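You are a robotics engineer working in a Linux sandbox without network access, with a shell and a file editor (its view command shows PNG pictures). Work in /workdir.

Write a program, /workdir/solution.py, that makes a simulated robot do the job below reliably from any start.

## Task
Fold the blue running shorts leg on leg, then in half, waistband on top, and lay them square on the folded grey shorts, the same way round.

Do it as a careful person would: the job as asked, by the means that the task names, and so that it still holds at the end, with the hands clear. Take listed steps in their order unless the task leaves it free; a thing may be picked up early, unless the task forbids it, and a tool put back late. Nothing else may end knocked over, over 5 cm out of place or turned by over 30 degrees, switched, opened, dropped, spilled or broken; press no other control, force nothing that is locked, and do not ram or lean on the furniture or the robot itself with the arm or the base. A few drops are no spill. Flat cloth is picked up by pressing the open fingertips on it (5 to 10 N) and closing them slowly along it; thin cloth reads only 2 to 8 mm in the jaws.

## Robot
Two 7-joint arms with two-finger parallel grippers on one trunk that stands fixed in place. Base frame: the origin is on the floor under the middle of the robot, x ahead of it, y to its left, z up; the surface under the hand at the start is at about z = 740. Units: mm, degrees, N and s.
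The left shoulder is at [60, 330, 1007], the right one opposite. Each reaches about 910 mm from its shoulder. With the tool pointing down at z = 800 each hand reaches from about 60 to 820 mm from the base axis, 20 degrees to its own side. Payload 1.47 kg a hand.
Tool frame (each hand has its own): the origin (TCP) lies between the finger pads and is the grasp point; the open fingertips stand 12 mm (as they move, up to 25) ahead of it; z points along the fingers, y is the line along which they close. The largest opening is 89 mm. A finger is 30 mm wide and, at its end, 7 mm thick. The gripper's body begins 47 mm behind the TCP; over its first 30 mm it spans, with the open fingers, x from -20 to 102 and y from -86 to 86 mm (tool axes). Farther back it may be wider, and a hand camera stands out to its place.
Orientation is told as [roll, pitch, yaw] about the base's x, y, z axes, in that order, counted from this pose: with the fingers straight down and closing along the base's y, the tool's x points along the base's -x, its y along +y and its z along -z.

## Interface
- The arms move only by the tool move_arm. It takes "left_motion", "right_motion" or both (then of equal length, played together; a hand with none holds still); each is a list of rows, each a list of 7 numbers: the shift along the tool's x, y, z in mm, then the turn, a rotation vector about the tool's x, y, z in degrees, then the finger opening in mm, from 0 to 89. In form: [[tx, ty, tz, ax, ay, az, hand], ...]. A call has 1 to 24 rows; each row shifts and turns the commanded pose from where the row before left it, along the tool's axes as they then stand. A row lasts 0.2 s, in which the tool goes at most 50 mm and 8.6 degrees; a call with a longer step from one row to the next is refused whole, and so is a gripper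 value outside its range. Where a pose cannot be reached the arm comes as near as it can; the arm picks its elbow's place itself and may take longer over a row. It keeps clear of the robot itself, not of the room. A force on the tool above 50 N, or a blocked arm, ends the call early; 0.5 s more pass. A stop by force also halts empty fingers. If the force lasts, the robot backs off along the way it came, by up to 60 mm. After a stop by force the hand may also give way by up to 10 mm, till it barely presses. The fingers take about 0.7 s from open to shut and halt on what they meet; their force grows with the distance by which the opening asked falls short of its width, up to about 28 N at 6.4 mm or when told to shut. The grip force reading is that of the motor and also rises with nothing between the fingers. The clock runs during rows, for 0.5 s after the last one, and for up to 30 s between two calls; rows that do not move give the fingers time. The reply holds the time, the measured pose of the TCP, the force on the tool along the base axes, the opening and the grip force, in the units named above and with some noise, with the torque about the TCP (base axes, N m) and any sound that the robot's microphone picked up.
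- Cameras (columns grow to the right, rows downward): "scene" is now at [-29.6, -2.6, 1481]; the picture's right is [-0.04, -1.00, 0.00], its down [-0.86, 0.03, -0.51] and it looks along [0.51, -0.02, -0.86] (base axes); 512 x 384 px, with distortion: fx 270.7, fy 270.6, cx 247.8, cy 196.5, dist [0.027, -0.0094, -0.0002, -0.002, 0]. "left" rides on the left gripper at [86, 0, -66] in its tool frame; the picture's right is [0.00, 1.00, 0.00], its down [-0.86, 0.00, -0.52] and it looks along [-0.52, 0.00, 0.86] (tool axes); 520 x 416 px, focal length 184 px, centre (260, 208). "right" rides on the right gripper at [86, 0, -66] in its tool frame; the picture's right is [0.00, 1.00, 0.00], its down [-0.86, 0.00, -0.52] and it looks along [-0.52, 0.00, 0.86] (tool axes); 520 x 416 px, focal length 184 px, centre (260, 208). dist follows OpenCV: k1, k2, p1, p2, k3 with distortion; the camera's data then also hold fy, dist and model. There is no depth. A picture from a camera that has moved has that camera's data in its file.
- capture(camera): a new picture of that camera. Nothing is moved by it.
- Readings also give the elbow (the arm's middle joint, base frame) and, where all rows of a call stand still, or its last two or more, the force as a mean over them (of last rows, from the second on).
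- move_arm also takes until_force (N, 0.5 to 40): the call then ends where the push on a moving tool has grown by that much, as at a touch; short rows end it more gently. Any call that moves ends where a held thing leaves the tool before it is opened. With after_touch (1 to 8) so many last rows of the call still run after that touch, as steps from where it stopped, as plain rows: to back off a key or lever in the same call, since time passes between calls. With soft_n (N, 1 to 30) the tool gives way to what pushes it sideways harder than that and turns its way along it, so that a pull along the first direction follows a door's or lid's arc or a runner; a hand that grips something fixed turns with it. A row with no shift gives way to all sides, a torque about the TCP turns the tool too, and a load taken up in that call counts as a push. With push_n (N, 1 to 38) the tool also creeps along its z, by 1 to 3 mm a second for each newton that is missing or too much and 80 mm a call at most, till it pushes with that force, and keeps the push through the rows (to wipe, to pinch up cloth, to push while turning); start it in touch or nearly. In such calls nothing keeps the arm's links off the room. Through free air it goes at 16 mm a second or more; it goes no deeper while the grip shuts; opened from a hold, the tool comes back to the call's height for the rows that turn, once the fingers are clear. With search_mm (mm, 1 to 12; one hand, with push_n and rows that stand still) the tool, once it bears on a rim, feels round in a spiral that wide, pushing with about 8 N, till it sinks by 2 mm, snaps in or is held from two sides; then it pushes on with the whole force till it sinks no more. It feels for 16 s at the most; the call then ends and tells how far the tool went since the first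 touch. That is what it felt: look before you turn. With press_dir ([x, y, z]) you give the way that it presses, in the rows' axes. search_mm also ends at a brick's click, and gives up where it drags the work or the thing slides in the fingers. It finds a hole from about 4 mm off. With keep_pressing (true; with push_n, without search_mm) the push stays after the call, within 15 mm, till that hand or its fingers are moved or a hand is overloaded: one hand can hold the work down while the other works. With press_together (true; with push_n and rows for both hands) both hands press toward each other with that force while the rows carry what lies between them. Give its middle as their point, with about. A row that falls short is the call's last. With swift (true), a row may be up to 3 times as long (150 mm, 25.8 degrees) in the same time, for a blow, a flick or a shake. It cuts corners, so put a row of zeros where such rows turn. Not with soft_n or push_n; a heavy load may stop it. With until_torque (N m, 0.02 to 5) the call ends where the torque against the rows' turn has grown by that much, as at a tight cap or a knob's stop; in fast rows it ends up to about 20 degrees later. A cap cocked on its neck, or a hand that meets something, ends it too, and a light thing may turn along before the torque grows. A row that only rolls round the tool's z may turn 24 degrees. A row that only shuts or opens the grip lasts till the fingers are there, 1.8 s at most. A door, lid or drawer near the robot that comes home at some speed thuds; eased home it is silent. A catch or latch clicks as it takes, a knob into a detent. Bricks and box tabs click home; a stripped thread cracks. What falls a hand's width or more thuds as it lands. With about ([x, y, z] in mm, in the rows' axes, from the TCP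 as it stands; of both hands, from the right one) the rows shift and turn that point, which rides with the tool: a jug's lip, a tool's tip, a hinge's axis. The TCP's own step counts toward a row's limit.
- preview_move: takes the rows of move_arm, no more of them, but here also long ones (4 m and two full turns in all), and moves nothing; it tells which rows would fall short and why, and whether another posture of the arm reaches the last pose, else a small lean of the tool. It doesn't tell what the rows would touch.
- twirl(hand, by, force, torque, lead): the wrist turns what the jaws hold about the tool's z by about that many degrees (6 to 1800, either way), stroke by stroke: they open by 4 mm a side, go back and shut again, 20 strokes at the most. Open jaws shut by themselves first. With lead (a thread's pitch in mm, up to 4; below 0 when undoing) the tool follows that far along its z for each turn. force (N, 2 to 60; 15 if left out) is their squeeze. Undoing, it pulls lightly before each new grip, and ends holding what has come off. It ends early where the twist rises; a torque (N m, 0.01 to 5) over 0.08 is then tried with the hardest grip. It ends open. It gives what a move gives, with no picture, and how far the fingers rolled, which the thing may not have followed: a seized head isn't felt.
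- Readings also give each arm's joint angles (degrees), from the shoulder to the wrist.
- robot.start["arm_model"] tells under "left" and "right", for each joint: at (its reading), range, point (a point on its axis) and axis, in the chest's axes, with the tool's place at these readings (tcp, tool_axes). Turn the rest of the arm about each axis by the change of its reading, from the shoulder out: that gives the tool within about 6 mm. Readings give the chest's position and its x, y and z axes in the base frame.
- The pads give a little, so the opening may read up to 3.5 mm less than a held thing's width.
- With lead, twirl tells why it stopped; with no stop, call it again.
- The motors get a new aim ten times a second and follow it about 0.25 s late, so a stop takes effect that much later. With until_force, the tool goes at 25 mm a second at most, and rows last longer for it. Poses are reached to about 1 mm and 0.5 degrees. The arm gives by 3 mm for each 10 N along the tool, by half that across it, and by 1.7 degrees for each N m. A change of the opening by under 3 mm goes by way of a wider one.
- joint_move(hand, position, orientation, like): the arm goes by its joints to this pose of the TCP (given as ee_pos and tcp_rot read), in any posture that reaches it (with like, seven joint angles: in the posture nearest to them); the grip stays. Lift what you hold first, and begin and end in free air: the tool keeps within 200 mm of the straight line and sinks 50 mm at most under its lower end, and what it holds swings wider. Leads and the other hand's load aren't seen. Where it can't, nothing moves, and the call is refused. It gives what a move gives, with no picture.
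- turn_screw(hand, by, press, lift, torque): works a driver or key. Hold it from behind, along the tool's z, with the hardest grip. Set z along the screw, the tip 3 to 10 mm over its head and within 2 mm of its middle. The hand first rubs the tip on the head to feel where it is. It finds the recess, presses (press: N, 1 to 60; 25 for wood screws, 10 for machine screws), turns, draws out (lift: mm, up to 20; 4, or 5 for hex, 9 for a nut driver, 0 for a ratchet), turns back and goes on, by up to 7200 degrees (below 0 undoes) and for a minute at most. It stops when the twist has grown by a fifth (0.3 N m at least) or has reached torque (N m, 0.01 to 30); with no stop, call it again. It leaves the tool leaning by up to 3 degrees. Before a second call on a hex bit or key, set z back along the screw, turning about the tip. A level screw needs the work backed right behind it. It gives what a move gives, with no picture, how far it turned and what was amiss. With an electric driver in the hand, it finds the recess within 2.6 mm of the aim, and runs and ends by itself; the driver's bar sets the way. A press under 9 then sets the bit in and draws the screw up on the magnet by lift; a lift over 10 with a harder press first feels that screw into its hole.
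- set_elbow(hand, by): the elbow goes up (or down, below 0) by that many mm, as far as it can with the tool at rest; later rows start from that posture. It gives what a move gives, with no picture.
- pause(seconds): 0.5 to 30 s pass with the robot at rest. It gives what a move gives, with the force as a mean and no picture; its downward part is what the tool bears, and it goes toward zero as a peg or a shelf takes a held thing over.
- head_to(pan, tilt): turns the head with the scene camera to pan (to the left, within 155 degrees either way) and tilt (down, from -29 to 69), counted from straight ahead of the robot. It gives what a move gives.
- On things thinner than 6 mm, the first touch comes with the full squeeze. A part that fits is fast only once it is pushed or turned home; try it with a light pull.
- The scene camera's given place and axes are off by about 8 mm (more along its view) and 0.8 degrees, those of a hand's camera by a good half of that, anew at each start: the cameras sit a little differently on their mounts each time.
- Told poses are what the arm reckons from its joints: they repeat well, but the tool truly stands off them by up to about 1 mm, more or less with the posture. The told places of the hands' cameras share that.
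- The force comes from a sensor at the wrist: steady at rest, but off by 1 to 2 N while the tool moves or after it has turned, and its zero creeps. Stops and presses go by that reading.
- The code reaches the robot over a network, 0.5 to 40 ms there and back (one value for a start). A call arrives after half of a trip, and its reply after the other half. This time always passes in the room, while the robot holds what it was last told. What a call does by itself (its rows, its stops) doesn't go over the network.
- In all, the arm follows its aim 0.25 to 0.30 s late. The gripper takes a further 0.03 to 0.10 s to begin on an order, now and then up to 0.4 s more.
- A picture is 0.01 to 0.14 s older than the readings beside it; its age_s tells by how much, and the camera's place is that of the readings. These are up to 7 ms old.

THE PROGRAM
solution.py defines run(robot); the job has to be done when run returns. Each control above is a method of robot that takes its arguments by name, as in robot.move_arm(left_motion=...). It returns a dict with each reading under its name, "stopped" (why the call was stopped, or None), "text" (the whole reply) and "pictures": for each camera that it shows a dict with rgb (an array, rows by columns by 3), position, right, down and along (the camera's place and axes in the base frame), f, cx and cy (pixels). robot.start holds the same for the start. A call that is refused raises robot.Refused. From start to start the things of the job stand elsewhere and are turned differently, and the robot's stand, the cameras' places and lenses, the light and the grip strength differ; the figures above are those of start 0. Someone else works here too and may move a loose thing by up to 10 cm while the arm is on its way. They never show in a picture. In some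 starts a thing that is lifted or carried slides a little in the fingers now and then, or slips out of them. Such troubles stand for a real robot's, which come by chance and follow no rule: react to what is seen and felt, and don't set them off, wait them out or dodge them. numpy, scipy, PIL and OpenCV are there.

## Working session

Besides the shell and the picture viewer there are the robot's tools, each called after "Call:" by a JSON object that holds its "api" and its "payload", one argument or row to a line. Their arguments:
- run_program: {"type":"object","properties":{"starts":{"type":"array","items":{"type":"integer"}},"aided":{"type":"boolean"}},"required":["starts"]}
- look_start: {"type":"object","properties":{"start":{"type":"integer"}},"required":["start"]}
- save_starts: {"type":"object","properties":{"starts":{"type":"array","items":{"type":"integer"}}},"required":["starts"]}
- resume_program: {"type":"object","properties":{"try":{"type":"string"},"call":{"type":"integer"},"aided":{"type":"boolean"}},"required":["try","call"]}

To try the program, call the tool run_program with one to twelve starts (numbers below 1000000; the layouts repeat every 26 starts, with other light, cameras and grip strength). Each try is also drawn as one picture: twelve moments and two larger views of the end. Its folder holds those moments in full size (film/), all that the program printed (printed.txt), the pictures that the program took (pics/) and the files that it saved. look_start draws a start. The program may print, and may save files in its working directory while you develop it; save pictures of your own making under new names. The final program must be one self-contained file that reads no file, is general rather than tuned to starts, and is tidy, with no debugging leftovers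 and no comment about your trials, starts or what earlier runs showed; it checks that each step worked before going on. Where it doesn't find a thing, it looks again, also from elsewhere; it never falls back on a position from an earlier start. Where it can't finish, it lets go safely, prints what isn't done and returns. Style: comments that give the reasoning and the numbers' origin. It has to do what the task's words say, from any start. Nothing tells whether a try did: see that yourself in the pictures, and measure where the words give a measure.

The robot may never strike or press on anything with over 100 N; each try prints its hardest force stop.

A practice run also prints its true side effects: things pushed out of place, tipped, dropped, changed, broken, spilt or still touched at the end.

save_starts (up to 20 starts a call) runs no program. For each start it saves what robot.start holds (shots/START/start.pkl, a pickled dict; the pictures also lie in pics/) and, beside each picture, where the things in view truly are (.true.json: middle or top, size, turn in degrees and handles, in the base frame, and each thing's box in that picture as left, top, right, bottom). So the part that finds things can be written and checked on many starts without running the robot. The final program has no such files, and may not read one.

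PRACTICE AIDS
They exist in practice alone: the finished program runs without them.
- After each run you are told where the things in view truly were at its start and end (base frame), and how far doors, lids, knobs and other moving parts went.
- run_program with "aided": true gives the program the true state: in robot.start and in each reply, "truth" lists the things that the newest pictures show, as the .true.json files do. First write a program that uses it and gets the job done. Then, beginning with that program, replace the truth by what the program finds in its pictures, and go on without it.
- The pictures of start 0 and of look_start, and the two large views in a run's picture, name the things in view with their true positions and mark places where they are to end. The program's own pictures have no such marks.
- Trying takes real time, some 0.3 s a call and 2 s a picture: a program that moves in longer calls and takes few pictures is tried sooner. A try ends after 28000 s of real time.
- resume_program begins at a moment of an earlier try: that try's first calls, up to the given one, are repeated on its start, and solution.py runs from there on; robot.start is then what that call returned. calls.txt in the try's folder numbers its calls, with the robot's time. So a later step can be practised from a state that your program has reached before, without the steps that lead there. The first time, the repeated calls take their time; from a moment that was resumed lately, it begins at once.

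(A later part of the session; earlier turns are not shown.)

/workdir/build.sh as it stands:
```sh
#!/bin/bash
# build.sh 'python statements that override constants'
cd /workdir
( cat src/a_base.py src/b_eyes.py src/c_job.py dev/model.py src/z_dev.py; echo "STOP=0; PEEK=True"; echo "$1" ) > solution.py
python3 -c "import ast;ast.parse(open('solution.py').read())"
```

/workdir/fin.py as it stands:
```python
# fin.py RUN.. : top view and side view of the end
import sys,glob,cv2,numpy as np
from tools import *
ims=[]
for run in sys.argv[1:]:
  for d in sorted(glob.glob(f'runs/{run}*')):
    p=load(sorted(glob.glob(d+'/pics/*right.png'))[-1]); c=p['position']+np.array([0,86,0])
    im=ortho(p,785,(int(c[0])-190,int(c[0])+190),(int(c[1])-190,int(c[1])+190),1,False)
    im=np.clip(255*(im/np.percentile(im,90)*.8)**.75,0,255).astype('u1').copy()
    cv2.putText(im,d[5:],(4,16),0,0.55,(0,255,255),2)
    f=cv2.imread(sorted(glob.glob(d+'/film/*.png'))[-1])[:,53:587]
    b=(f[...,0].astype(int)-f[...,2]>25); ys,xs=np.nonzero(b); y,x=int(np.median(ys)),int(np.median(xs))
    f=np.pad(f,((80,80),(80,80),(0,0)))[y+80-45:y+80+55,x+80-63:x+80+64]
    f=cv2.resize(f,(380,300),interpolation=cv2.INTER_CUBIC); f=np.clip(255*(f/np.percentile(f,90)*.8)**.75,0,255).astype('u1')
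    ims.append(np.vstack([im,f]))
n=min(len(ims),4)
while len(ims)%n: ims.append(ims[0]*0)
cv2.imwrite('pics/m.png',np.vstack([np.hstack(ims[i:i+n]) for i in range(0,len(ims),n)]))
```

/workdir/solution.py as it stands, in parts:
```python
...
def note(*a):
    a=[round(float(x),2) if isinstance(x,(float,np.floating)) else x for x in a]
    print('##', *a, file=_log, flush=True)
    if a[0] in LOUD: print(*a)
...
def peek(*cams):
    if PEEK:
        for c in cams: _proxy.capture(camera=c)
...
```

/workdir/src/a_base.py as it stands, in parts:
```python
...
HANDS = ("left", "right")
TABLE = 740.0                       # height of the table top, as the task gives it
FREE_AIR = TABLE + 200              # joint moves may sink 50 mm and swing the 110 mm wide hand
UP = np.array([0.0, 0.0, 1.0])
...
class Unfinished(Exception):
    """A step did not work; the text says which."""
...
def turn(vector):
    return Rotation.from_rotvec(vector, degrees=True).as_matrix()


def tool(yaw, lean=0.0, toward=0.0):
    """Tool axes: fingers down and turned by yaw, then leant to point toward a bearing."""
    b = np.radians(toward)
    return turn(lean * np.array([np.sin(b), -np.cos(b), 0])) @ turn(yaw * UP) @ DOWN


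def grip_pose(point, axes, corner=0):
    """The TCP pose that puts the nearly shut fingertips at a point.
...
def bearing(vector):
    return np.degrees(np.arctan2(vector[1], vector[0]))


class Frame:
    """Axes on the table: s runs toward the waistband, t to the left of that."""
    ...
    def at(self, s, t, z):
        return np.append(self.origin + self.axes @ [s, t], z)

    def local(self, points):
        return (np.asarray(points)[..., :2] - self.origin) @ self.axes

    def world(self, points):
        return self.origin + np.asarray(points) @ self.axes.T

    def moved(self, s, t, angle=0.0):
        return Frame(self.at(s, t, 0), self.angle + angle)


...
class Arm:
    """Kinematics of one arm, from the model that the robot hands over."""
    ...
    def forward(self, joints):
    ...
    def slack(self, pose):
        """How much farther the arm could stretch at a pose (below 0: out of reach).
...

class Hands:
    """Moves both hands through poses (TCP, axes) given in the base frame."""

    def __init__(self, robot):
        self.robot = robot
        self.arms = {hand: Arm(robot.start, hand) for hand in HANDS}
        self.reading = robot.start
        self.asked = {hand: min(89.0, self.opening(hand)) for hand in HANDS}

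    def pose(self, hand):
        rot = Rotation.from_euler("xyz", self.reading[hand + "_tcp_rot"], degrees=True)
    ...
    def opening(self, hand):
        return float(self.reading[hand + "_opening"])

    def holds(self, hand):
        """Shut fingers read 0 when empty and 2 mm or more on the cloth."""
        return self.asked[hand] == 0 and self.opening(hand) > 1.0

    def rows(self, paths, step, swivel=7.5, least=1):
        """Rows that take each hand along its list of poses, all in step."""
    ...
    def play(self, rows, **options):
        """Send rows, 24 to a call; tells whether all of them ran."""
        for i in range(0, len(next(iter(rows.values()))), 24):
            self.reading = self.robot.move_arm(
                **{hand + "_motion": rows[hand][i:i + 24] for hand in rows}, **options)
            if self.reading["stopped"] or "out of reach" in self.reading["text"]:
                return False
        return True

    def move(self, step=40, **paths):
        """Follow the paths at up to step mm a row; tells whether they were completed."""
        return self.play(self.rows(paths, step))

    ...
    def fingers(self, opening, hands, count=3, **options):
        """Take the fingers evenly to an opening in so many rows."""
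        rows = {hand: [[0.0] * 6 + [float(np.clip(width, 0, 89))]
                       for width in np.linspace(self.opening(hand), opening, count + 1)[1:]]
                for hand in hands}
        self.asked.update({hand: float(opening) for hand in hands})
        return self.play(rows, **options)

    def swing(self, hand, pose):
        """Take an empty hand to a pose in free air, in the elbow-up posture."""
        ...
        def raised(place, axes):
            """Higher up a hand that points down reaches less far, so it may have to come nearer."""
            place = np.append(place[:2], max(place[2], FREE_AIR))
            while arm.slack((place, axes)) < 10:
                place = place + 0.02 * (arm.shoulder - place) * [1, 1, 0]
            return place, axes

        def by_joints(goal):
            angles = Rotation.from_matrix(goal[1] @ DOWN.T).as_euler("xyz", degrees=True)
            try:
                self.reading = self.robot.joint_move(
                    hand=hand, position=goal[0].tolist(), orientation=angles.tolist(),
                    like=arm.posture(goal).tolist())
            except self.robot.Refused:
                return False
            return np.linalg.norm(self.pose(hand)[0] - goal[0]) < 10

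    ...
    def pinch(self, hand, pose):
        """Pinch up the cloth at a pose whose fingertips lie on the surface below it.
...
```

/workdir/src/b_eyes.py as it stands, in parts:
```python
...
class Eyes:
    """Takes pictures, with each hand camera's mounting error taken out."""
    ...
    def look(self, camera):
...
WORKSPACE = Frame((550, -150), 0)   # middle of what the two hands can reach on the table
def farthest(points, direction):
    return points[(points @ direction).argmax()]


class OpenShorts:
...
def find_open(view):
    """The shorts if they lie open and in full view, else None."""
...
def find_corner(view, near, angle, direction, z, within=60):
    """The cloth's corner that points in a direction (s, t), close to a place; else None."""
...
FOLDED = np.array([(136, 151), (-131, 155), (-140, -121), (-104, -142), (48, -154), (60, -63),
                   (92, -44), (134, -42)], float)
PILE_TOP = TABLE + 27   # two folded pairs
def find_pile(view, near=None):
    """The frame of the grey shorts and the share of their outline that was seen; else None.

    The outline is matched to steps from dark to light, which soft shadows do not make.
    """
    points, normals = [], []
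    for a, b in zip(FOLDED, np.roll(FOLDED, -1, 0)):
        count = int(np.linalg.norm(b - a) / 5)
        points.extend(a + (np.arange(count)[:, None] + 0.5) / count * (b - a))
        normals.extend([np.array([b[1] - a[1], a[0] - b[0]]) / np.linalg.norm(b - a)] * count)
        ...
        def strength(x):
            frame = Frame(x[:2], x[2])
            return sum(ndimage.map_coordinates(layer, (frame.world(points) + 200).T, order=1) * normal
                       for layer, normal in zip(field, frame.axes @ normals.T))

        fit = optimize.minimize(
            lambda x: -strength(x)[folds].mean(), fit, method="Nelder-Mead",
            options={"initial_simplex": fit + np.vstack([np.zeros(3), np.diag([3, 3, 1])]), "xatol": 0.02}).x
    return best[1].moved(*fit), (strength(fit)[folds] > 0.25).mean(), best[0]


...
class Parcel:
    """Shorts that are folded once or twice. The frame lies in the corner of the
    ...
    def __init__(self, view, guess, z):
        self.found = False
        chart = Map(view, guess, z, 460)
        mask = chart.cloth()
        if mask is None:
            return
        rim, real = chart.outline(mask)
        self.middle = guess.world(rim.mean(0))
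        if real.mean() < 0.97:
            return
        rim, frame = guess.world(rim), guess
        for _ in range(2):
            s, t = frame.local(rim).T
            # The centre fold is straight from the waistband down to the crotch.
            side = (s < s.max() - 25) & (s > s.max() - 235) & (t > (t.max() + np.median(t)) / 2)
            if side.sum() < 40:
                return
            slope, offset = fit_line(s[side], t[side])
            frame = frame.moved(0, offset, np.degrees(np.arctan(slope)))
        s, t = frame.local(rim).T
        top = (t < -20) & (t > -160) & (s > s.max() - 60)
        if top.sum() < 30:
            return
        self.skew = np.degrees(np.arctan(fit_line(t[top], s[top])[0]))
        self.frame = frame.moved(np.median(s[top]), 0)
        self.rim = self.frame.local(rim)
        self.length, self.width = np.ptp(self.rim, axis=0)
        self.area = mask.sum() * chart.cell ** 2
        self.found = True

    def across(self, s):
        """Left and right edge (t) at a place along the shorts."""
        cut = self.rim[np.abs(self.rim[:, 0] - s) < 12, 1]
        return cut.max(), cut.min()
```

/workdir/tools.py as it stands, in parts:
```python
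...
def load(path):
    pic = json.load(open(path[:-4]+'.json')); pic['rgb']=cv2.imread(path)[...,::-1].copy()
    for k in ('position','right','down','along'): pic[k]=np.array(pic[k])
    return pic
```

```bash
cd /workdir && cp src/c_job.py dev/c_job_v1.py && cat > src/c_job.py <<'E'

# ----------------------------------------------------------------------- job

CLOTH = TABLE + 2   # top of one layer

# Leg on leg. Offsets are (s, t) in the shorts' frame, from a corner to the fingertips.
# With the jaws 40 mm open one finger lands beside the cloth and rolls its edge in, so
# the grip ends up right at the corner and still has 15 mm of cloth in it.
EDGE_OPENING = 40
HEM_IN, WAIST_IN = (12, -13), (-21, -10)
# Turned over, the rolled-in edge lies beyond the fingers, so they stop that much short.
HEM_OUT, WAIST_OUT = (5, 36), (-23, 30)
# Where the centre line may lie (x, y, bearing): farther right or ahead the left hand
# can't reach the right waist corner, nearer the hems would hang over the table's edge.
CENTRE_LOW, CENTRE_HIGH = (500, 135, -2), (515, 400, 6)

# In half. The waist part makes the parcel's length: the grey pair's, less 10 mm for
# the roll of the fold.
WAIST_PART = np.ptp(FOLDED[:, 0]) - 12
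# The lower layer only follows the upper one by friction and makes the lower ridge,
# so the jaws gather nearly all they can.
FOLD_OPENING = 84
# The fingers are 30 mm wide: the left ones just fit inside the centre fold, the right
# ones keep 20 mm more from the two loose edges.
LEFT_IN, RIGHT_IN = 18, 35
# The left hand points across the body, which adds 200 mm to its reach toward the pile.
LEFT_LEAN = 52
# Way of the fingertips over the pile: (s from its near edge, height). The cloth hangs
# 232 mm below them, so the waistband lands just beyond the far edge and is drawn taut
# by the slope of the way. The 36 mm of cloth in the jaws fall over to the near edge.
LAY_WAY = [(300, 280), (300, 232), (250, 190), (195, 145), (135, 100), (80, 55), (36, 16)]
LAY_TILT = 30   # the hands point forward, so that the fold falls over toward the robot


class Again(Unfinished):
    """A step did not work, but may after a new look."""


def both(*pairs):
    """Paths for both hands from pairs of (left pose, right pose)."""
    return {"left": [pair[0] for pair in pairs], "right": [pair[1] for pair in pairs]}


def shifted(pair, shift):
    return [(place + shift, axes) for place, axes in pair]


def fold_grips(frame, span, z, tilt=0.0):
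    """Both hands on the cross fold, span apart, the left one at the frame's origin."""
    axes = turn(frame.angle * UP) @ turn([0, -tilt, 0])
    return (grip_pose(frame.at(0, 0, z), axes @ tool(90, LEFT_LEAN, -90), -1),
            grip_pose(frame.at(0, -span, z), axes @ tool(90)))


class Job:
    def __init__(self, robot):
        self.robot = robot
        self.hands = Hands(robot)
        self.eyes = Eyes(robot, self.hands)

    # ---------------------------------------------------------------- looking

    def stand_back(self):
        """Open hands high up and to the sides, out of the scene camera's view of the work."""
        self.hands.swing("left", (np.array([480.0, 480, 1000]), tool(180)))
        self.hands.swing("right", (np.array([450.0, -500, 1070]), tool(90)))
        self.hands.fingers(89, HANDS, 2)

    def scene_views(self):
        """The scene as the head stands, then ahead, to the right and to the left."""
        yield self.eyes.look("scene")
        for pan in (0, -30, 30):
            self.robot.head_to(pan=pan, tilt=56)
            yield self.eyes.look("scene")

    def look_down(self, place):
        """From 370 mm up the right hand sees a whole parcel, clear of its fingers."""
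        self.hands.swing("right", self.hands.arms["right"].pulled_in(np.append(place[:2], TABLE + 370), tool(90)))
        return self.eyes.look("right")

    def find_shorts(self):
        for view in self.scene_views():
            shorts = find_open(view)
            if shorts:
                return shorts
        raise Unfinished("the blue shorts don't lie open and flat in view")

    def measure(self, guess, z):
        """The folded shorts seen from above; the hand follows them if they are elsewhere."""
        place = guess.origin
        for _ in range(3):
            parcel = Parcel(self.look_down(place), Frame(place, guess.angle), z)
            if parcel.found:
                return parcel
            if parcel.middle is None:
                self.stand_back()
                parcel = Parcel(self.eyes.look("scene"), WORKSPACE, z)
            if parcel.middle is None:
                break
            place = parcel.middle
        raise Unfinished("the blue shorts can't be made out")

    def locate_pile(self):
        """The grey shorts' frame as the hand sees it, and as the scene camera does."""
        self.stand_back()
        for view in self.scene_views():
            rough = find_pile(view)
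            if rough:
                exact = find_pile(self.look_down(rough.origin), rough)
                if exact:
                    return exact, rough
                self.stand_back()
        raise Unfinished("the grey shorts are not in view")

    # ----------------------------------------------------------------- moving

    def carry(self, step, **paths):
        """Move with the cloth; tells whether every hand still holds it at the end."""
        hands = self.hands
        holding = [hand for hand in paths if hands.holds(hand)]
        for _ in range(3):
            lead = next(iter(paths))
            track = np.array([hands.pose(lead)[0]] + [place for place, _ in paths[lead]])
            arrived = hands.move(step, **paths)
            if arrived or not all(map(hands.holds, holding)):
                return all(map(hands.holds, paths))
            # Cloth that settles in the jaws can end a call: go on from the leg reached.
            gaps = np.linalg.norm(track - hands.pose(lead)[0], axis=1)
            leg = (gaps[:-1] + gaps[1:] - np.linalg.norm(np.diff(track, axis=0), axis=1)).argmin()
            paths = {hand: path[leg:] for hand, path in paths.items()}
        raise Unfinished("an arm is held up")

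    def let_go(self):
        """Set down whatever is held, no lower than the pile is high, and stand back."""
        hands = self.hands
        holding = [hand for hand in HANDS if hands.holds(hand)]
        if holding:
            drop = min(hands.pose(hand)[0][2] for hand in holding) - (PILE_TOP + 50)
            if drop > 0:
                hands.move(25, **{hand: shifted([hands.pose(hand)], -drop * UP) for hand in holding})
        hands.fingers(EDGE_OPENING, HANDS, 2)
        self.stand_back()

    # ------------------------------------------------------------- leg on leg

    def pick_corner(self, hand, near, angle, direction, hover, grip):
        """Look at a corner from close by and pinch it; grip gives the pose for its place."""
        hands = self.hands
        for height in (860, 920, 860):
            view_pose = Frame(near, angle).at(*hover, height), tool(angle + 180)
            hands.swing(hand, hands.arms[hand].pulled_in(*view_pose))
            hands.fingers(EDGE_OPENING, [hand], 2)
            corner = find_corner(self.eyes.look(hand), near, angle, direction, TABLE + 7, 90)
            note("corner", hand, near, corner)
            if corner is not None:
                near = corner
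                pose = grip(Frame(corner, angle))
                if hands.pinch(hand, pose):
                    return pose
                hands.fingers(EDGE_OPENING, [hand], 2)
        raise Again(f"the {hand} hand got no hold of its corner")

    def fold_legs(self, shorts):
        """Turn the left leg over onto the right one; gives a frame amid the result."""
        hands, angle = self.hands, shorts.frame.angle

        def hem_grip(corner):
            # The right hand reaches across. Where that is too far it leans, about the line
            # of its jaws so that both fingers still touch, and turns along with the arm.
            for lean in range(0, 36, 2):
                pose = grip_pose(corner.at(*HEM_IN, CLOTH), tool(angle + 177 + lean, lean, angle - 3 + lean), -1)
                if hands.arms["right"].slack(pose) > 8:
                    break
            return pose

        place, axes = self.pick_corner("right", shorts.hem[0], angle, (-1, 1), (-20, -80), hem_grip)
        twist = (bearing(axes[:, 0]) - angle + 180) % 360 - 180
        hem_tip = place + axes @ [-15, 0, 25]
        peek("right")
        # Leaning to the left, the right hand takes its arm out of the left one's way.
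        self.carry(30, right=[grip_pose(hem_tip + 26 * UP, tool(angle + 180 + twist, 35, angle + 90), -1)])
        place, axes = self.pick_corner(
            "left", shorts.waist[0], angle, (1, 1), (-34, -12),
            lambda corner: grip_pose(corner.at(*WAIST_IN, CLOTH), tool(angle + 180)))
        waist_tip = place + axes @ [0, 0, 25]
        peek("left")

        # The grips swing about the centre line and keep their distance, so the side stays taut.
        r_hem, r_waist = shorts.hem_half - HEM_OUT[1], shorts.waist_half - WAIST_OUT[1]
        half = np.sqrt(np.sum((waist_tip - hem_tip) ** 2) - (r_hem - r_waist) ** 2) / 2
        angle = bearing(waist_tip - hem_tip) + np.degrees(np.arctan2(r_hem - r_waist, 2 * half))
        now = Frame((waist_tip + hem_tip) / 2, angle).moved(0, -(r_hem + r_waist) / 2)
        x, y, angle = np.clip([*now.origin, angle], CENTRE_LOW, CENTRE_HIGH)
        line = Frame((x, y), angle)

        def arc(degrees):
            # A little inside the circle, or the lower leg would be lifted and dragged.
            rise, out = 0.88 * np.sin(np.radians(degrees)), 0.98 * np.cos(np.radians(degrees))
            share = np.clip((degrees - 20) / 150, 0, 1)
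            return (grip_pose(line.at(half, r_waist * out, CLOTH + 8 + r_waist * rise),
                              tool(angle + 180, 30 * share, angle)),
                    grip_pose(line.at(-half, r_hem * out, CLOTH + 8 + r_hem * rise),
                              tool(angle + 180 + twist * (1 - 2 * share), 35 * (1 - share), angle + 90), -1))

        # First the shorts are drawn to that line, low over the table.
        start = shifted(arc(8), line.way(0, line.local(now.origin)[1]))
        if not (self.carry(25, **both(start, arc(14))) and self.carry(30, **both(*map(arc, (45, 67, 90, 113))))):
            # What is still held goes back the way it came.
            reached = min((8, 45, 67, 90, 113), key=lambda a: np.linalg.norm(arc(a)[1][0] - hands.pose("right")[0]))
            hands.move(30, **both(*[arc(a) for a in (90, 67, 45, 8) if a <= reached]))
            raise Again("a corner slipped out of the fingers")

        # Here each hand's camera looks down on the lower corner that it is bound for.
        plan = line.at(-shorts.length / 2, -shorts.hem_half, 0), line.at(shorts.length / 2, -shorts.waist_half, 0)
        for onward in (124, 135, None):
            hem = find_corner(self.eyes.look("right"), plan[0], angle, (-1, -1), TABLE + 4, 80)
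            waist = find_corner(self.eyes.look("left"), plan[1], angle, (1, -1), TABLE + 6, 80)
            note("corners", hem, waist)
            if hem is not None and waist is not None:
                break
            if onward is None:
                hands.move(30, **both(*map(arc, (113, 90, 67, 45, 8))))
                raise Again("the corners of the lower leg were not in view")
            self.carry(25, **both(arc(onward)))
        lower = bearing(waist - hem) - np.degrees(np.arctan2(shorts.hem_half - shorts.waist_half, shorts.length))
        ends = (grip_pose(Frame(waist, lower).at(*WAIST_OUT, CLOTH + 20), arc(180)[0][1]),
                grip_pose(Frame(hem, lower).at(*HEM_OUT, CLOTH + 14), arc(180)[1][1], -1))
        misses = [(end[0] - aim[0]) * [1, 1, 0] for end, aim in zip(ends, arc(180))]
        way = [[(place + share * miss, axes) for (place, axes), miss in zip(arc(degrees), misses)]
               for degrees, share in ((135, 0.6), (155, 1), (168, 1))]
        if not self.carry(25, **both(*way, ends)):
            hands.move(25, **both(ends))
        peek("left", "right")
        # The half-open fingers leave outward, which brushes the rolled-in edge flat.
        hands.fingers(26, HANDS, 2)
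        hands.move(20, **both(shifted(ends, line.way(0, -50, 4)), shifted(ends, line.way(0, -65, 70))))
        return Frame(hem, lower).moved(shorts.length / 2, shorts.hem_half / 2)

    def check_legs(self, place):
        """The shorts measured anew; leg on leg they are as wide as the grey pair."""
        parcel = self.measure(place, TABLE + 10)
        waist = np.subtract(*parcel.across(-20))
        note("parcel", parcel.frame.origin, parcel.frame.angle, parcel.length, parcel.width, waist, parcel.area, parcel.skew)
        # The task allows 25 mm in size.
        if (abs(parcel.width - np.ptp(FOLDED[:, 1])) > 25 or abs(waist - (FOLDED[0, 1] - FOLDED[-1, 1])) > 25
                or parcel.length < 1.5 * WAIST_PART):
            raise Again("the legs don't lie neatly on each other")
        return parcel

    # ------------------------------------------------- in half, onto the pile

    def fold_in_half(self, parcel):
        """Lift the shorts by the line of the cross fold, so that the legs hang in behind
        the waist part; gives the distance between the grips."""
        hands = self.hands
        span = -parcel.across(-WAIST_PART)[1] - LEFT_IN - RIGHT_IN
        line = parcel.frame.moved(-WAIST_PART, -LEFT_IN)
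        for hand, pose in reversed(list(zip(HANDS, fold_grips(line, span, CLOTH + 100)))):
            hands.swing(hand, pose)
        hands.fingers(FOLD_OPENING, HANDS, 2)
        # Two layers read 8 mm in the jaws, one under 5. At the centre fold the lower layer
        # hangs from the upper one, but the right hand must have both.
        for hand, pose, least in zip(HANDS, fold_grips(line, span, CLOTH), (1, 5)):
            if not hands.pinch(hand, pose) or hands.opening(hand) < least:
                raise Again(f"the {hand} hand got no hold of the cross fold")
        if not self.carry(20, **both(fold_grips(line, span, CLOTH + 80))):
            raise Again("the cross fold slipped out of the fingers")
        # High enough for the hanging cloth to pass 50 mm over the pile.
        if not self.carry(30, **both(fold_grips(line, span, CLOTH + 330))):
            raise Unfinished("the cross fold slipped out of the fingers")
        return span

    def plan_laying(self, pile, span):
        """Pairs of poses along LAY_WAY, and how far left of its place the last one stays."""
        arm = self.hands.arms["left"]
        # Released, the fold spreads about 5 mm to the left of where it is held.
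        corner = pile.moved(FOLDED[:, 0].min(), FOLDED[:, 1].max() - 8)

        def grips(s, height, tilt, lag=0, aside=0):
            frame = corner.moved(s - lag, aside - LEFT_IN, np.degrees(np.arcsin(lag / span)))
            return fold_grips(frame, span, PILE_TOP + 5 + height, tilt)

        # For a far pile the hands point farther forward, which also casts the waistband
        # ahead. If that is not enough the left hand lags behind the right one, or keeps to
        # the left; that costs more, as cloth that is drawn sideways tucks its corners under.
        more = np.clip(-0.6 * arm.slack(grips(*LAY_WAY[1], LAY_TILT)[0]), 0, 45)
        path = []
        for s, height in LAY_WAY:
            tilt = LAY_TILT + more * min(1, height / 190)
            options = sorted((lag + 1.3 * aside, lag, aside) for aside in range(0, 400, 4)
                             for lag in range(0, int(min(height, span) / 2), 5))
            for _, lag, aside in options:
                if arm.slack(grips(s, height, tilt, lag, aside)[0]) > 3:
                    break
            else:
                raise Unfinished("the grey shorts are out of reach")
            note("lay", s, height, tilt, lag, aside)
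            path.append(grips(s, height, tilt, lag, aside))
        return path, aside

    def lay(self, pile, rough, span):
        """Lay the hanging shorts on the pile; gives the pile's frame as last seen."""
        hands = self.hands
        for _ in range(3):
            path, aside = self.plan_laying(pile, span)
            if not self.carry(30, **both(path[0])):
                raise Unfinished("the cross fold slipped out of the fingers")
            # The pile may have been moved meanwhile. The scene camera's own error
            # drops out between two of its pictures, which agree within 2 mm and 1 degree.
            now = find_pile(self.eyes.look("scene"), rough)
            if now is None:
                break
            shift, turned = rough.local(now.origin), now.angle - rough.angle
            note("moved", shift, turned)
            if np.linalg.norm(shift) < 5 and abs(turned) < 2.5:
                break
            pile, rough = pile.moved(*shift, turned), now
        # From here on the cloth bears on the pile, so even after a slip it is best laid on.
        if not (self.carry(25, **both(*path[1:5])) and self.carry(20, **both(*path[5:]))):
            hands.move(20, **both(path[-1]))
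        peek("left", "right")
        # The fingers draw off along their own line, so that they don't lift the fold.
        for group, pull in ((["left"], 0), (["right"], aside)) if aside > 10 else ((HANDS, 0),):
            ends = dict(zip(HANDS, shifted(path[-1], pile.way(0, -pull))))
            if pull:
                self.carry(10, right=[ends["right"]])
            hands.fingers(36, group, 2)
            hands.move(25, **{hand: [(ends[hand][0] + pile.way(-30, 0, z), ends[hand][1]) for z in (45, 95)]
                              for hand in group})
        # The left arm lies across the body; it comes home in a straight line.
        hands.move(left=[(np.array([450.0, 100, 950]), hands.pose("left")[1])])
        return pile

    def stroke(self, pile, start, way):
        """Smooth the parcel with the right fingertips, at 4 N: half of what a pinch takes."""
        hands, axes = self.hands, tool(pile.angle)
        hands.swing("right", (pile.at(*start, PILE_TOP + 70), axes))
        hands.fingers(50, ["right"], 2)
        hands.play(hands.rows({"right": [(pile.at(*start, PILE_TOP + 5), axes)]}, 10), until_force=2)
        touch = hands.pose("right")
        hands.play(hands.rows({"right": [touch, touch, *shifted([touch], pile.way(*way))]}, 5), push_n=4)
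        hands.move(right=shifted([hands.pose("right")], 50 * UP))
        hands.fingers(89, ["right"], 2)

    def check_pile(self, pile):
        """Compare the parcel with the grey pair; a waistband that lies short is stroked out."""
        for last in (False, False, True):
            parcel = self.measure(pile, PILE_TOP + 15)
            rim = pile.local(parcel.frame.world(parcel.rim))
            off = np.r_[rim.min(0) - FOLDED.min(0), rim.max(0) - FOLDED.max(0)]
            short = FOLDED[0] - farthest(rim, (1, 1))
            note("result", off, short, parcel.frame.angle - pile.angle, parcel.area, parcel.skew)
            if last or not 12 < np.linalg.norm(short) < 50:
                break
            # The top layer follows about half of a stroke.
            self.stroke(pile, FOLDED[0] - short - (40, 45), 2 * short)
        if np.abs(off).max() > 25:
            raise Unfinished(f"the shorts lie {np.abs(off).max():.0f} mm off the edges of the grey pair")

    # -------------------------------------------------------------- the whole

    def attempt(self, step):
        """Run a step up to three times, letting go in between."""
        for _ in range(2):
            try:
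                return step()
            except Again as why:
                print(f"Once more, as {why}.")
                self.let_go()
        return step()

    def run(self):
        self.stand_back()
        for hand in HANDS:
            self.eyes.look(hand)   # with the fingers wide open, to find the camera's mounting
        place = None

        def legs():
            nonlocal place
            place = self.fold_legs(self.find_shorts())
            self.stand_back()
            self.check_legs(place)

        def half():
            return *self.locate_pile(), self.fold_in_half(self.check_legs(place))

        self.attempt(legs)
        pile = self.lay(*self.attempt(half))
        self.stand_back()
        self.check_pile(pile)


def run(robot):
    job = Job(robot)
    try:
        job.run()
    except (Unfinished, robot.Refused) as why:
        print(f"The shorts are not folded and stacked as asked: {why}.")
        try:
            job.let_go()
        except (Unfinished, robot.Refused) as why:
            print(f"The hands have not stood back: {why}.")
E
python3 - <<'E'
p='/workdir/src/a_base.py'; s=open(p).read()
s=s.replace('''    def local(self, points):''','''    def way(self, s, t, z=0.0):
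        return np.append(self.axes @ [s, t], z)

    def local(self, points):''')
s=s.replace('''

class Hands:''','''
    def pulled_in(self, place, axes):
        """The same pose, or one just enough nearer to the shoulder to be in reach."""
        while self.slack((place, axes)) < 10:
            place = place + 0.02 * (self.shoulder - place) * [1, 1, 0]
        return place, axes


class Hands:''')
a=s.index('            """Higher up a hand'); b=s.index('        def by_joints')
s=s[:a]+'''            return arm.pulled_in(np.append(place[:2], max(place[2], FREE_AIR)), axes)

'''+s[b:]
s=s.replace('''            if self.reading["stopped"] or "out of reach" in self.reading["text"]:
                return False''','''            if self.reading["stopped"]:
                return False''')
s=s.replace('''        """Follow the paths at up to step mm a row; tells whether they were completed."""
        return self.play(self.rows(paths, step))''','''        """Follow the paths at up to step mm a row; tells whether the hands arrived."""
        return self.play(self.rows(paths, step)) and all(
            np.linalg.norm(self.pose(hand)[0] - path[-1][0]) < 15 for hand, path in paths.items())''')
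open(p,'w').write(s)
p='/workdir/src/b_eyes.py'; s=open(p).read()
s=s.replace('''"""The frame of the grey shorts and the share of their outline that was seen; else None.''','''"""The frame of the grey shorts, anywhere or close to a known frame; else None.''')
s=s.replace('''    return best[1].moved(*fit), (strength(fit)[folds] > 0.25).mean(), best[0]''','''    # A step as clear as the cloth's on the table scores 0.5; parts may be hidden.
    note("pilefit", (strength(fit)[folds] > 0.25).mean(), best[0])
    if best[0] > 0.25 and (strength(fit)[folds] > 0.25).mean() > 0.6:
        return best[1].moved(*fit)
    return None''')
s=s.replace("        self.found = False\n","        self.found, self.middle = False, None\n")
open(p,'w').write(s)
E
sed -i 's/STOP=0; //' build.sh; ./build.sh 'PEEK=True'; python3 -m pyflakes solution.py 2>&1 | head
```

```text
python3.13: No module named pyflakes
```

Call:
{"api": "run_program", "payload": {
  "starts": [105,138,149,151,156,163,171,180],
  "aided": true
}}

```text
start 105: the program ran to its end; ended at 126 s after 75 calls; force stops 0; side effects: none; picture: runs/023_start105/film.png
truly, at the start (base frame, mm): blue running shorts middle [503.0, 10.0, 743.0], its own corners (two of the hem, then the upper outer ends) [[254.0, 319.0, 746.0], [276.0, -315.0, 746.0], [751.0, -180.0, 747.0], [737.0, 212.0, 751.0]], the middle of its top edge [745.0, 18.0, 742.0], 100% lying open; folded grey shorts middle [497.0, -518.0, 764.0], turned -86.0 degrees; folded black shorts middle [491.0, -513.0, 748.0], turned -88.0 degrees
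truly, at the end (base frame, mm): blue running shorts middle [482.0, -501.0, 782.0], its own corners (two of the hem, then the upper outer ends) [[573.0, -652.0, 774.0], [591.0, -641.0, 768.0], [634.0, -545.0, 775.0], [624.0, -555.0, 795.0]], the middle of its top edge [619.0, -368.0, 794.0], 31% lying open; folded grey shorts middle [497.0, -518.0, 764.0], turned -86.0 degrees; folded black shorts middle [491.0, -513.0, 748.0], turned -88.0 degrees
result [-4.  4. -2.  1.] [ 2. 11.] -0.34 72652.0 0.76

start 138: the program ran to its end; ended at 157 s after 85 calls; force stops 0; side effects: none; picture: runs/023_start138/film.png
truly, at the start (base frame, mm): blue running shorts middle [503.0, 110.0, 743.0], its own corners (two of the hem, then the upper outer ends) [[254.0, 419.0, 746.0], [276.0, -215.0, 746.0], [751.0, -80.0, 747.0], [737.0, 312.0, 751.0]], the middle of its top edge [745.0, 118.0, 742.0], 100% lying open; folded grey shorts middle [408.0, -393.0, 764.0], turned -90.0 degrees; folded black shorts middle [402.0, -387.0, 748.0], turned -93.0 degrees
truly, at the end (base frame, mm): blue running shorts middle [400.0, -377.0, 781.0], its own corners (two of the hem, then the upper outer ends) [[461.0, -547.0, 773.0], [489.0, -529.0, 776.0], [543.0, -433.0, 774.0], [543.0, -427.0, 796.0]], the middle of its top edge [545.0, -241.0, 785.0], 30% lying open; folded grey shorts middle [409.0, -396.0, 764.0], turned -90.0 degrees; folded black shorts middle [403.0, -387.0, 748.0], turned -93.0 degrees
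result [-0. -8.  0. -9.] [ 2. 15.] -0.36 73684.0 -0.36
result [ 8. -8.  6. -5.] [-0.  5.] 3.82 73656.0 2.83

start 149: the program ran to its end; ended at 133 s after 75 calls; force stops 0; side effects: none; picture: runs/023_start149/film.png
truly, at the start (base frame, mm): blue running shorts middle [503.0, -90.0, 743.0], its own corners (two of the hem, then the upper outer ends) [[254.0, 219.0, 746.0], [276.0, -415.0, 746.0], [751.0, -280.0, 747.0], [737.0, 112.0, 751.0]], the middle of its top edge [745.0, -82.0, 742.0], 100% lying open
truly, at the end (base frame, mm): blue running shorts middle [500.0, -596.0, 782.0], its own corners (two of the hem, then the upper outer ends) [[601.0, -742.0, 771.0], [604.0, -737.0, 784.0], [658.0, -622.0, 775.0], [644.0, -653.0, 783.0]], the middle of its top edge [636.0, -467.0, 795.0], 30% lying open; folded grey shorts middle [518.0, -612.0, 764.0], turned -84.0 degrees; folded black shorts middle [511.0, -607.0, 748.0], turned -86.0 degrees
result [ 2. 10.  0. -9.] [ 2. 11.] 0.69 71484.0 0.69

start 151: the program ran to its end; ended at 134 s after 75 calls; force stops 0; side effects: none; picture: runs/023_start151/film.png
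truly, at the start (base frame, mm): blue running shorts middle [503.0, 110.0, 743.0], its own corners (two of the hem, then the upper outer ends) [[254.0, 419.0, 746.0], [276.0, -215.0, 746.0], [751.0, -80.0, 747.0], [737.0, 312.0, 751.0]], the middle of its top edge [745.0, 118.0, 742.0], 100% lying open; folded grey shorts middle [409.0, -404.0, 764.0], turned -90.0 degrees; folded black shorts middle [403.0, -398.0, 748.0], turned -93.0 degrees
truly, at the end (base frame, mm): blue running shorts middle [394.0, -390.0, 781.0], its own corners (two of the hem, then the upper outer ends) [[460.0, -557.0, 771.0], [481.0, -541.0, 781.0], [544.0, -431.0, 774.0], [530.0, -462.0, 783.0]], the middle of its top edge [541.0, -276.0, 794.0], 30% lying open; folded grey shorts middle [409.0, -404.0, 764.0], turned -90.0 degrees; folded black shorts middle [403.0, -398.0, 748.0], turned -93.0 degrees
result [ 2. -6. -2. -7.] [6. 9.] 0.0 73960.0 0.0

start 156: the program ran to its end; ended at 159 s after 85 calls; force stops 0; side effects: none; picture: runs/023_start156/film.png
truly, at the start (base frame, mm): blue running shorts middle [503.0, 10.0, 743.0], its own corners (two of the hem, then the upper outer ends) [[254.0, 319.0, 746.0], [276.0, -315.0, 746.0], [751.0, -180.0, 747.0], [737.0, 212.0, 751.0]], the middle of its top edge [745.0, 18.0, 742.0], 100% lying open
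truly, at the end (base frame, mm): blue running shorts middle [433.0, -510.0, 782.0], its own corners (two of the hem, then the upper outer ends) [[471.0, -681.0, 772.0], [483.0, -687.0, 773.0], [556.0, -608.0, 777.0], [558.0, -591.0, 794.0]], the middle of its top edge [610.0, -418.0, 778.0], 31% lying open; folded grey shorts middle [442.0, -531.0, 764.0], turned -106.0 degrees; folded black shorts middle [437.0, -524.0, 748.0], turned -108.0 degrees
result [-6.  4. -2. -7.] [ 2. 15.] 0.0 72864.0 1.67
result [-4.  4. -2. -7.] [ 2. 11.] 0.0 73148.0 1.87

start 163: the program ran to its end; ended at 154 s after 85 calls; force stops 0; side effects: none; picture: runs/023_start163/film.png
truly, at the start (base frame, mm): blue running shorts middle [503.0, 10.0, 743.0], its own corners (two of the hem, then the upper outer ends) [[254.0, 319.0, 746.0], [276.0, -315.0, 746.0], [751.0, -180.0, 747.0], [737.0, 212.0, 751.0]], the middle of its top edge [745.0, 18.0, 742.0], 100% lying open; folded grey shorts middle [459.0, -537.0, 764.0], turned -106.0 degrees; folded black shorts middle [455.0, -530.0, 748.0], turned -109.0 degrees
truly, at the end (base frame, mm): blue running shorts middle [458.0, -522.0, 781.0], its own corners (two of the hem, then the upper outer ends) [[463.0, -693.0, 774.0], [476.0, -707.0, 778.0], [595.0, -595.0, 763.0], [597.0, -614.0, 779.0]], the middle of its top edge [637.0, -431.0, 784.0], 32% lying open; folded grey shorts middle [459.0, -537.0, 764.0], turned -106.0 degrees; folded black shorts middle [455.0, -530.0, 748.0], turned -109.0 degrees
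result [-4. -4. -4. -3.] [20.  3.] 3.96 73464.0 2.52
result [12. -4. 16. -1.] [-6.  9.] 2.65 74016.0 1.14

start 171: the program ran to its end; ended at 124 s after 75 calls; force stops 0; side effects: none; picture: runs/023_start171/film.png
truly, at the start (base frame, mm): blue running shorts middle [503.0, -40.0, 743.0], its own corners (two of the hem, then the upper outer ends) [[254.0, 269.0, 746.0], [276.0, -365.0, 746.0], [751.0, -230.0, 747.0], [737.0, 162.0, 751.0]], the middle of its top edge [745.0, -32.0, 742.0], 100% lying open
truly, at the end (base frame, mm): blue running shorts middle [433.0, -563.0, 781.0], its own corners (two of the hem, then the upper outer ends) [[495.0, -726.0, 774.0], [514.0, -729.0, 779.0], [576.0, -623.0, 773.0], [572.0, -640.0, 787.0]], the middle of its top edge [588.0, -451.0, 792.0], 30% lying open; folded grey shorts middle [444.0, -581.0, 764.0], turned -96.0 degrees; folded black shorts middle [439.0, -575.0, 748.0], turned -99.0 degrees
result [ 2.  8.  0. -9.] [6. 9.] 1.93 72244.0 0.72

start 180: the program ran to its end; ended at 135 s after 75 calls; force stops 0; side effects: none; picture: runs/023_start180/film.png
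truly, at the start (base frame, mm): blue running shorts middle [503.0, -40.0, 743.0], its own corners (two of the hem, then the upper outer ends) [[254.0, 269.0, 746.0], [276.0, -365.0, 746.0], [751.0, -230.0, 747.0], [737.0, 162.0, 751.0]], the middle of its top edge [745.0, -32.0, 742.0], 100% lying open; folded grey shorts middle [483.0, -581.0, 764.0], turned -94.0 degrees; folded black shorts middle [478.0, -575.0, 748.0], turned -96.0 degrees
truly, at the end (base frame, mm): blue running shorts middle [478.0, -566.0, 781.0], its own corners (two of the hem, then the upper outer ends) [[540.0, -731.0, 775.0], [564.0, -725.0, 778.0], [618.0, -612.0, 768.0], [612.0, -641.0, 792.0]], the middle of its top edge [625.0, -451.0, 794.0], 31% lying open; folded grey shorts middle [483.0, -581.0, 764.0], turned -94.0 degrees; folded black shorts middle [478.0, -575.0, 748.0], turned -96.0 degrees
result [ 8.  6.  4. -9.] [6. 7.] 1.38 72492.0 0.76
```

```bash
cd /workdir && python3 fin.py 023; python3 -c "
import cv2; im=cv2.imread('pics/m.png'); cv2.imwrite('pics/m.png',cv2.resize(im,None,fx=.85,fy=.85,interpolation=cv2.INTER_AREA))"; for d in runs/023_*; do echo $d $(grep push_n=7 $d/log.txt | grep -o " o[0-9.]*" | tr -d '\n') $(grep "## parcel" $d/log.txt | head -1 | cut -d']' -f2) $(grep "## pilefit" $d/log.txt | cut -d' ' -f3-); done; grep -B3 -n " G " runs/023_start138/log.txt | cut -c1-200 | grep -v " T " | tail -20
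```

```text
runs/023_start105 o2.5 o5.9 o8.7 o8.1 4.28 478.31 304.37 188.33 119124.0 2.52 0.99 0.47 0.89 0.5 0.98 0.48
runs/023_start138 o5.6 o7.7 o9.6 o10.9 3.91 485.63 304.19 194.91 121788.0 2.73 0.93 0.46 0.91 0.37 0.99 0.49
runs/023_start149 o2.7 o4.3 o9.7 o8.9 4.86 483.12 297.44 192.33 117320.0 2.98 0.97 0.57 0.97 0.55 0.97 0.56
runs/023_start151 o3.3 o7.9 o8.9 o10.9 3.42 486.34 304.86 194.52 122392.0 2.81 0.93 0.54 0.87 0.43 0.99 0.57
runs/023_start156 o2.4 o7.6 o6.8 o11.6 3.81 483.74 304.04 188.2 118244.0 2.8 1.0 0.5 0.99 0.49 0.9 0.48
runs/023_start163 o3.7 o7.1 o10.5 o9.3 4.23 475.28 297.29 182.28 117980.0 1.2 1.0 0.49 0.87 0.51 0.82 0.46
runs/023_start171 o2.9 o4.3 o8.9 o12.0 4.35 477.79 300.5 184.54 118832.0 2.83 0.99 0.54 0.98 0.53 0.99 0.57
runs/023_start180 o7.0 o4.8 o9.6 o12.6 4.16 477.31 304.99 186.26 122028.0 1.34 0.99 0.48 0.99 0.53 0.99 0.51
1-1 joint_move  1s t 3.2 l [480, 480, 1000] [0, 0, -180] F[0.4, 1.0, 2.5] o88.8 q[-18, -6, -2, 118, 0, 68, -20] 
3:      G [408, -393, 764] 0
--
50-32 move_arm  8s t 58.4 l [715, -94, 854] [0, 30, -177] F[0.6, -0.4, -0.3] o25.6 q[42, 56, -10, 60, -17, 42, 52] r [305, -229, 851] [0, 0, 164] F[-0.1, -0.3, -0.6] o25.6 q[-102, 54, 122, 162, -50, 6
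52:      G [410, -397, 764] 0
--
106-64 move_arm  31s t 117.8 l [291, -252, 812] [-43, 43, 56] F[1.4, -0.1, -0.1] o7.2 q[17, 77, 72, 122, 28, -60, -118] r [289, -481, 811] [-30, 0, 89] F[0.8, 0.3, 0.3] o8.3 q[-1, -55, -87, 178, -83, 
108:      G [409, -396, 764] 0
```

View /workdir/pics/m.png

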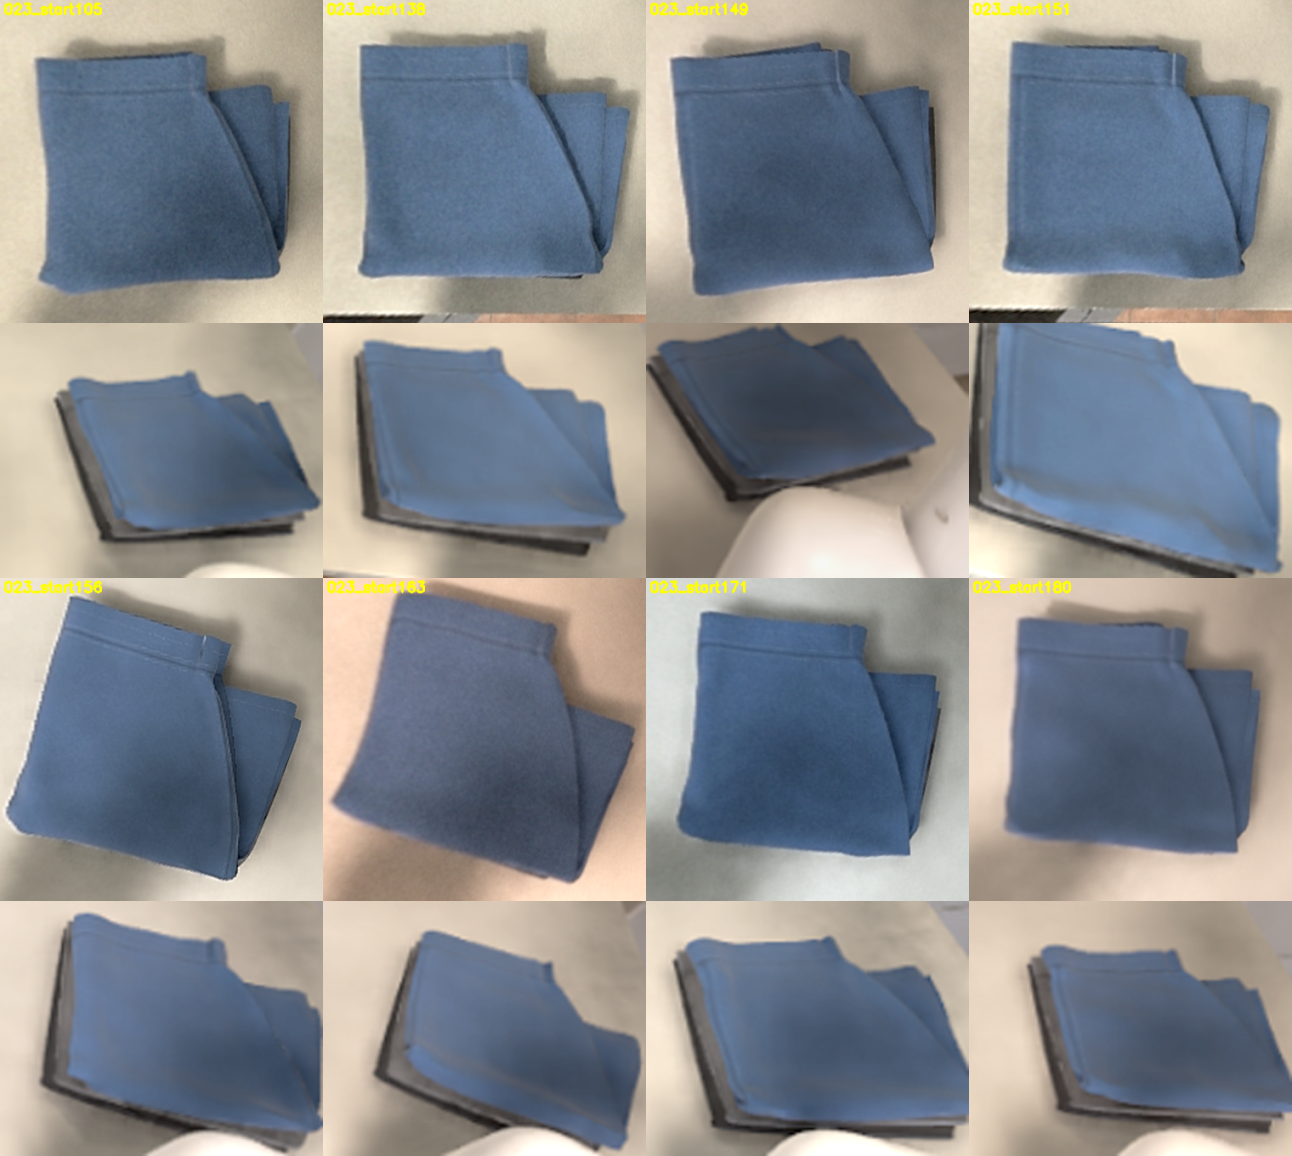

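```bash
cd /workdir && cat > elb.py <<'E'
import re,sys,glob,pickle,numpy as np
exec(open('src/a_base.py').read())
np.set_printoptions(precision=0,suppress=True)
st=pickle.load(open('shots/0/start.pkl','rb')); A={'l':Arm(st,'left'),'r':Arm(st,'right')}
for d in sorted(glob.glob(f'runs/{sys.argv[1]}*')):
    print(d)
    for l in open(d+'/log.txt'):
        for h,p,r,q in re.findall(r' ([lr]) (\[[^]]*\]) (\[[^]]*\]) F\[[^]]*\] o[\d.]* q(\[[^]]*\])',l):
            q=np.array(eval(q),float); tcp,rot,pts,ax=A[h].forward(q)
            if pts[3][2]<int(sys.argv[2]) or pts[5][2]<880: print('  ',l.split()[0],h,p,r,q,'elbow',pts[3],'wrist',pts[5])
E
python3 elb.py 023 960 | cut -c1-170; grep -o "^[0-9]* [a-z_]*\| r \[.*" runs/023_start138/log.txt | sed 's/F\[[^]]*\]//' | paste -sd' ' | sed 's/\([0-9]* [a-z_]*\) \([0-9]\)/\1\n\2/g; s/\] \([0-9]* [a-z]\)/]\n\1/g' | grep " r " | sed -n '3,16p' | cut -c1-130
```

```text
runs/023_start105
runs/023_start138
   68 r [267, -479, 842] [-30, 0, 89] [ -14. -113.  -94.  181.  -88.   84.   79.] elbow [-213. -316.  889.] wrist [  79. -463. 1019.]
runs/023_start149
   64 l [384, -487, 813] [-48, 41, 61] [ 82.  89. -37.  33.  44.   5. -42.] elbow [132.  43. 970.] wrist [ 251. -274.  879.]
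   67 l [384, -487, 811] [-47, 41, 61] [ 82.  89. -37.  34.  44.   5. -42.] elbow [132.  43. 970.] wrist [ 254. -272.  874.]
runs/023_start151
runs/023_start156
runs/023_start163
   64 l [378, -372, 812] [-48, 41, 39] [ 37.  64.  31.  89. -25. -19. -56.] elbow [ 270.  138. 1095.] wrist [ 326. -125.  869.]
   67 l [378, -372, 812] [-48, 41, 39] [ 37.  64.  32.  89. -25. -19. -56.] elbow [ 269.  137. 1095.] wrist [ 322. -129.  872.]
runs/023_start171
runs/023_start180
   64 l [376, -431, 811] [-47, 41, 50] [ 62.  66.   9.  73.  -1. -18. -49.] elbow [ 188.   71. 1079.] wrist [ 278. -200.  875.]
   67 l [376, -432, 810] [-47, 41, 50] [ 62.  66.   9.  72.  -1. -18. -49.] elbow [ 188.   71. 1079.] wrist [ 281. -203.  880.]
7 joint_move  r [246, 320, 940] [0, 0, -178]
8 move_arm  r [250, 334, 860] [0, 0, -177]
9 move_arm  r [249, 334, 860] [0, 0, -177]
11 move_arm  r [273, 404, 806] [0, 22, -159]
12 move_arm  r [273, 404, 770] [0, 22, -158]
13 move_arm  r [275, 406, 770] [0, 22, -159]
15 move_arm  r [281, 392, 785] [-33, 11, -162]
24 move_arm  r [286, 380, 832] [-33, 11, -161]
25 move_arm  r [304, 17, 996] [-13, -1, 178]
28 move_arm  r [303, -163, 783] [0, 0, 164]
31 move_arm  r [302, -162, 781] [0, 0, 164]
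32 move_arm  r [305, -229, 851] [0, 0, 164]
35 move_arm  r [304, -229, 941] [0, 0, 164]
36 joint_move  r [450, -500, 1070] [0, 0, 90]
```

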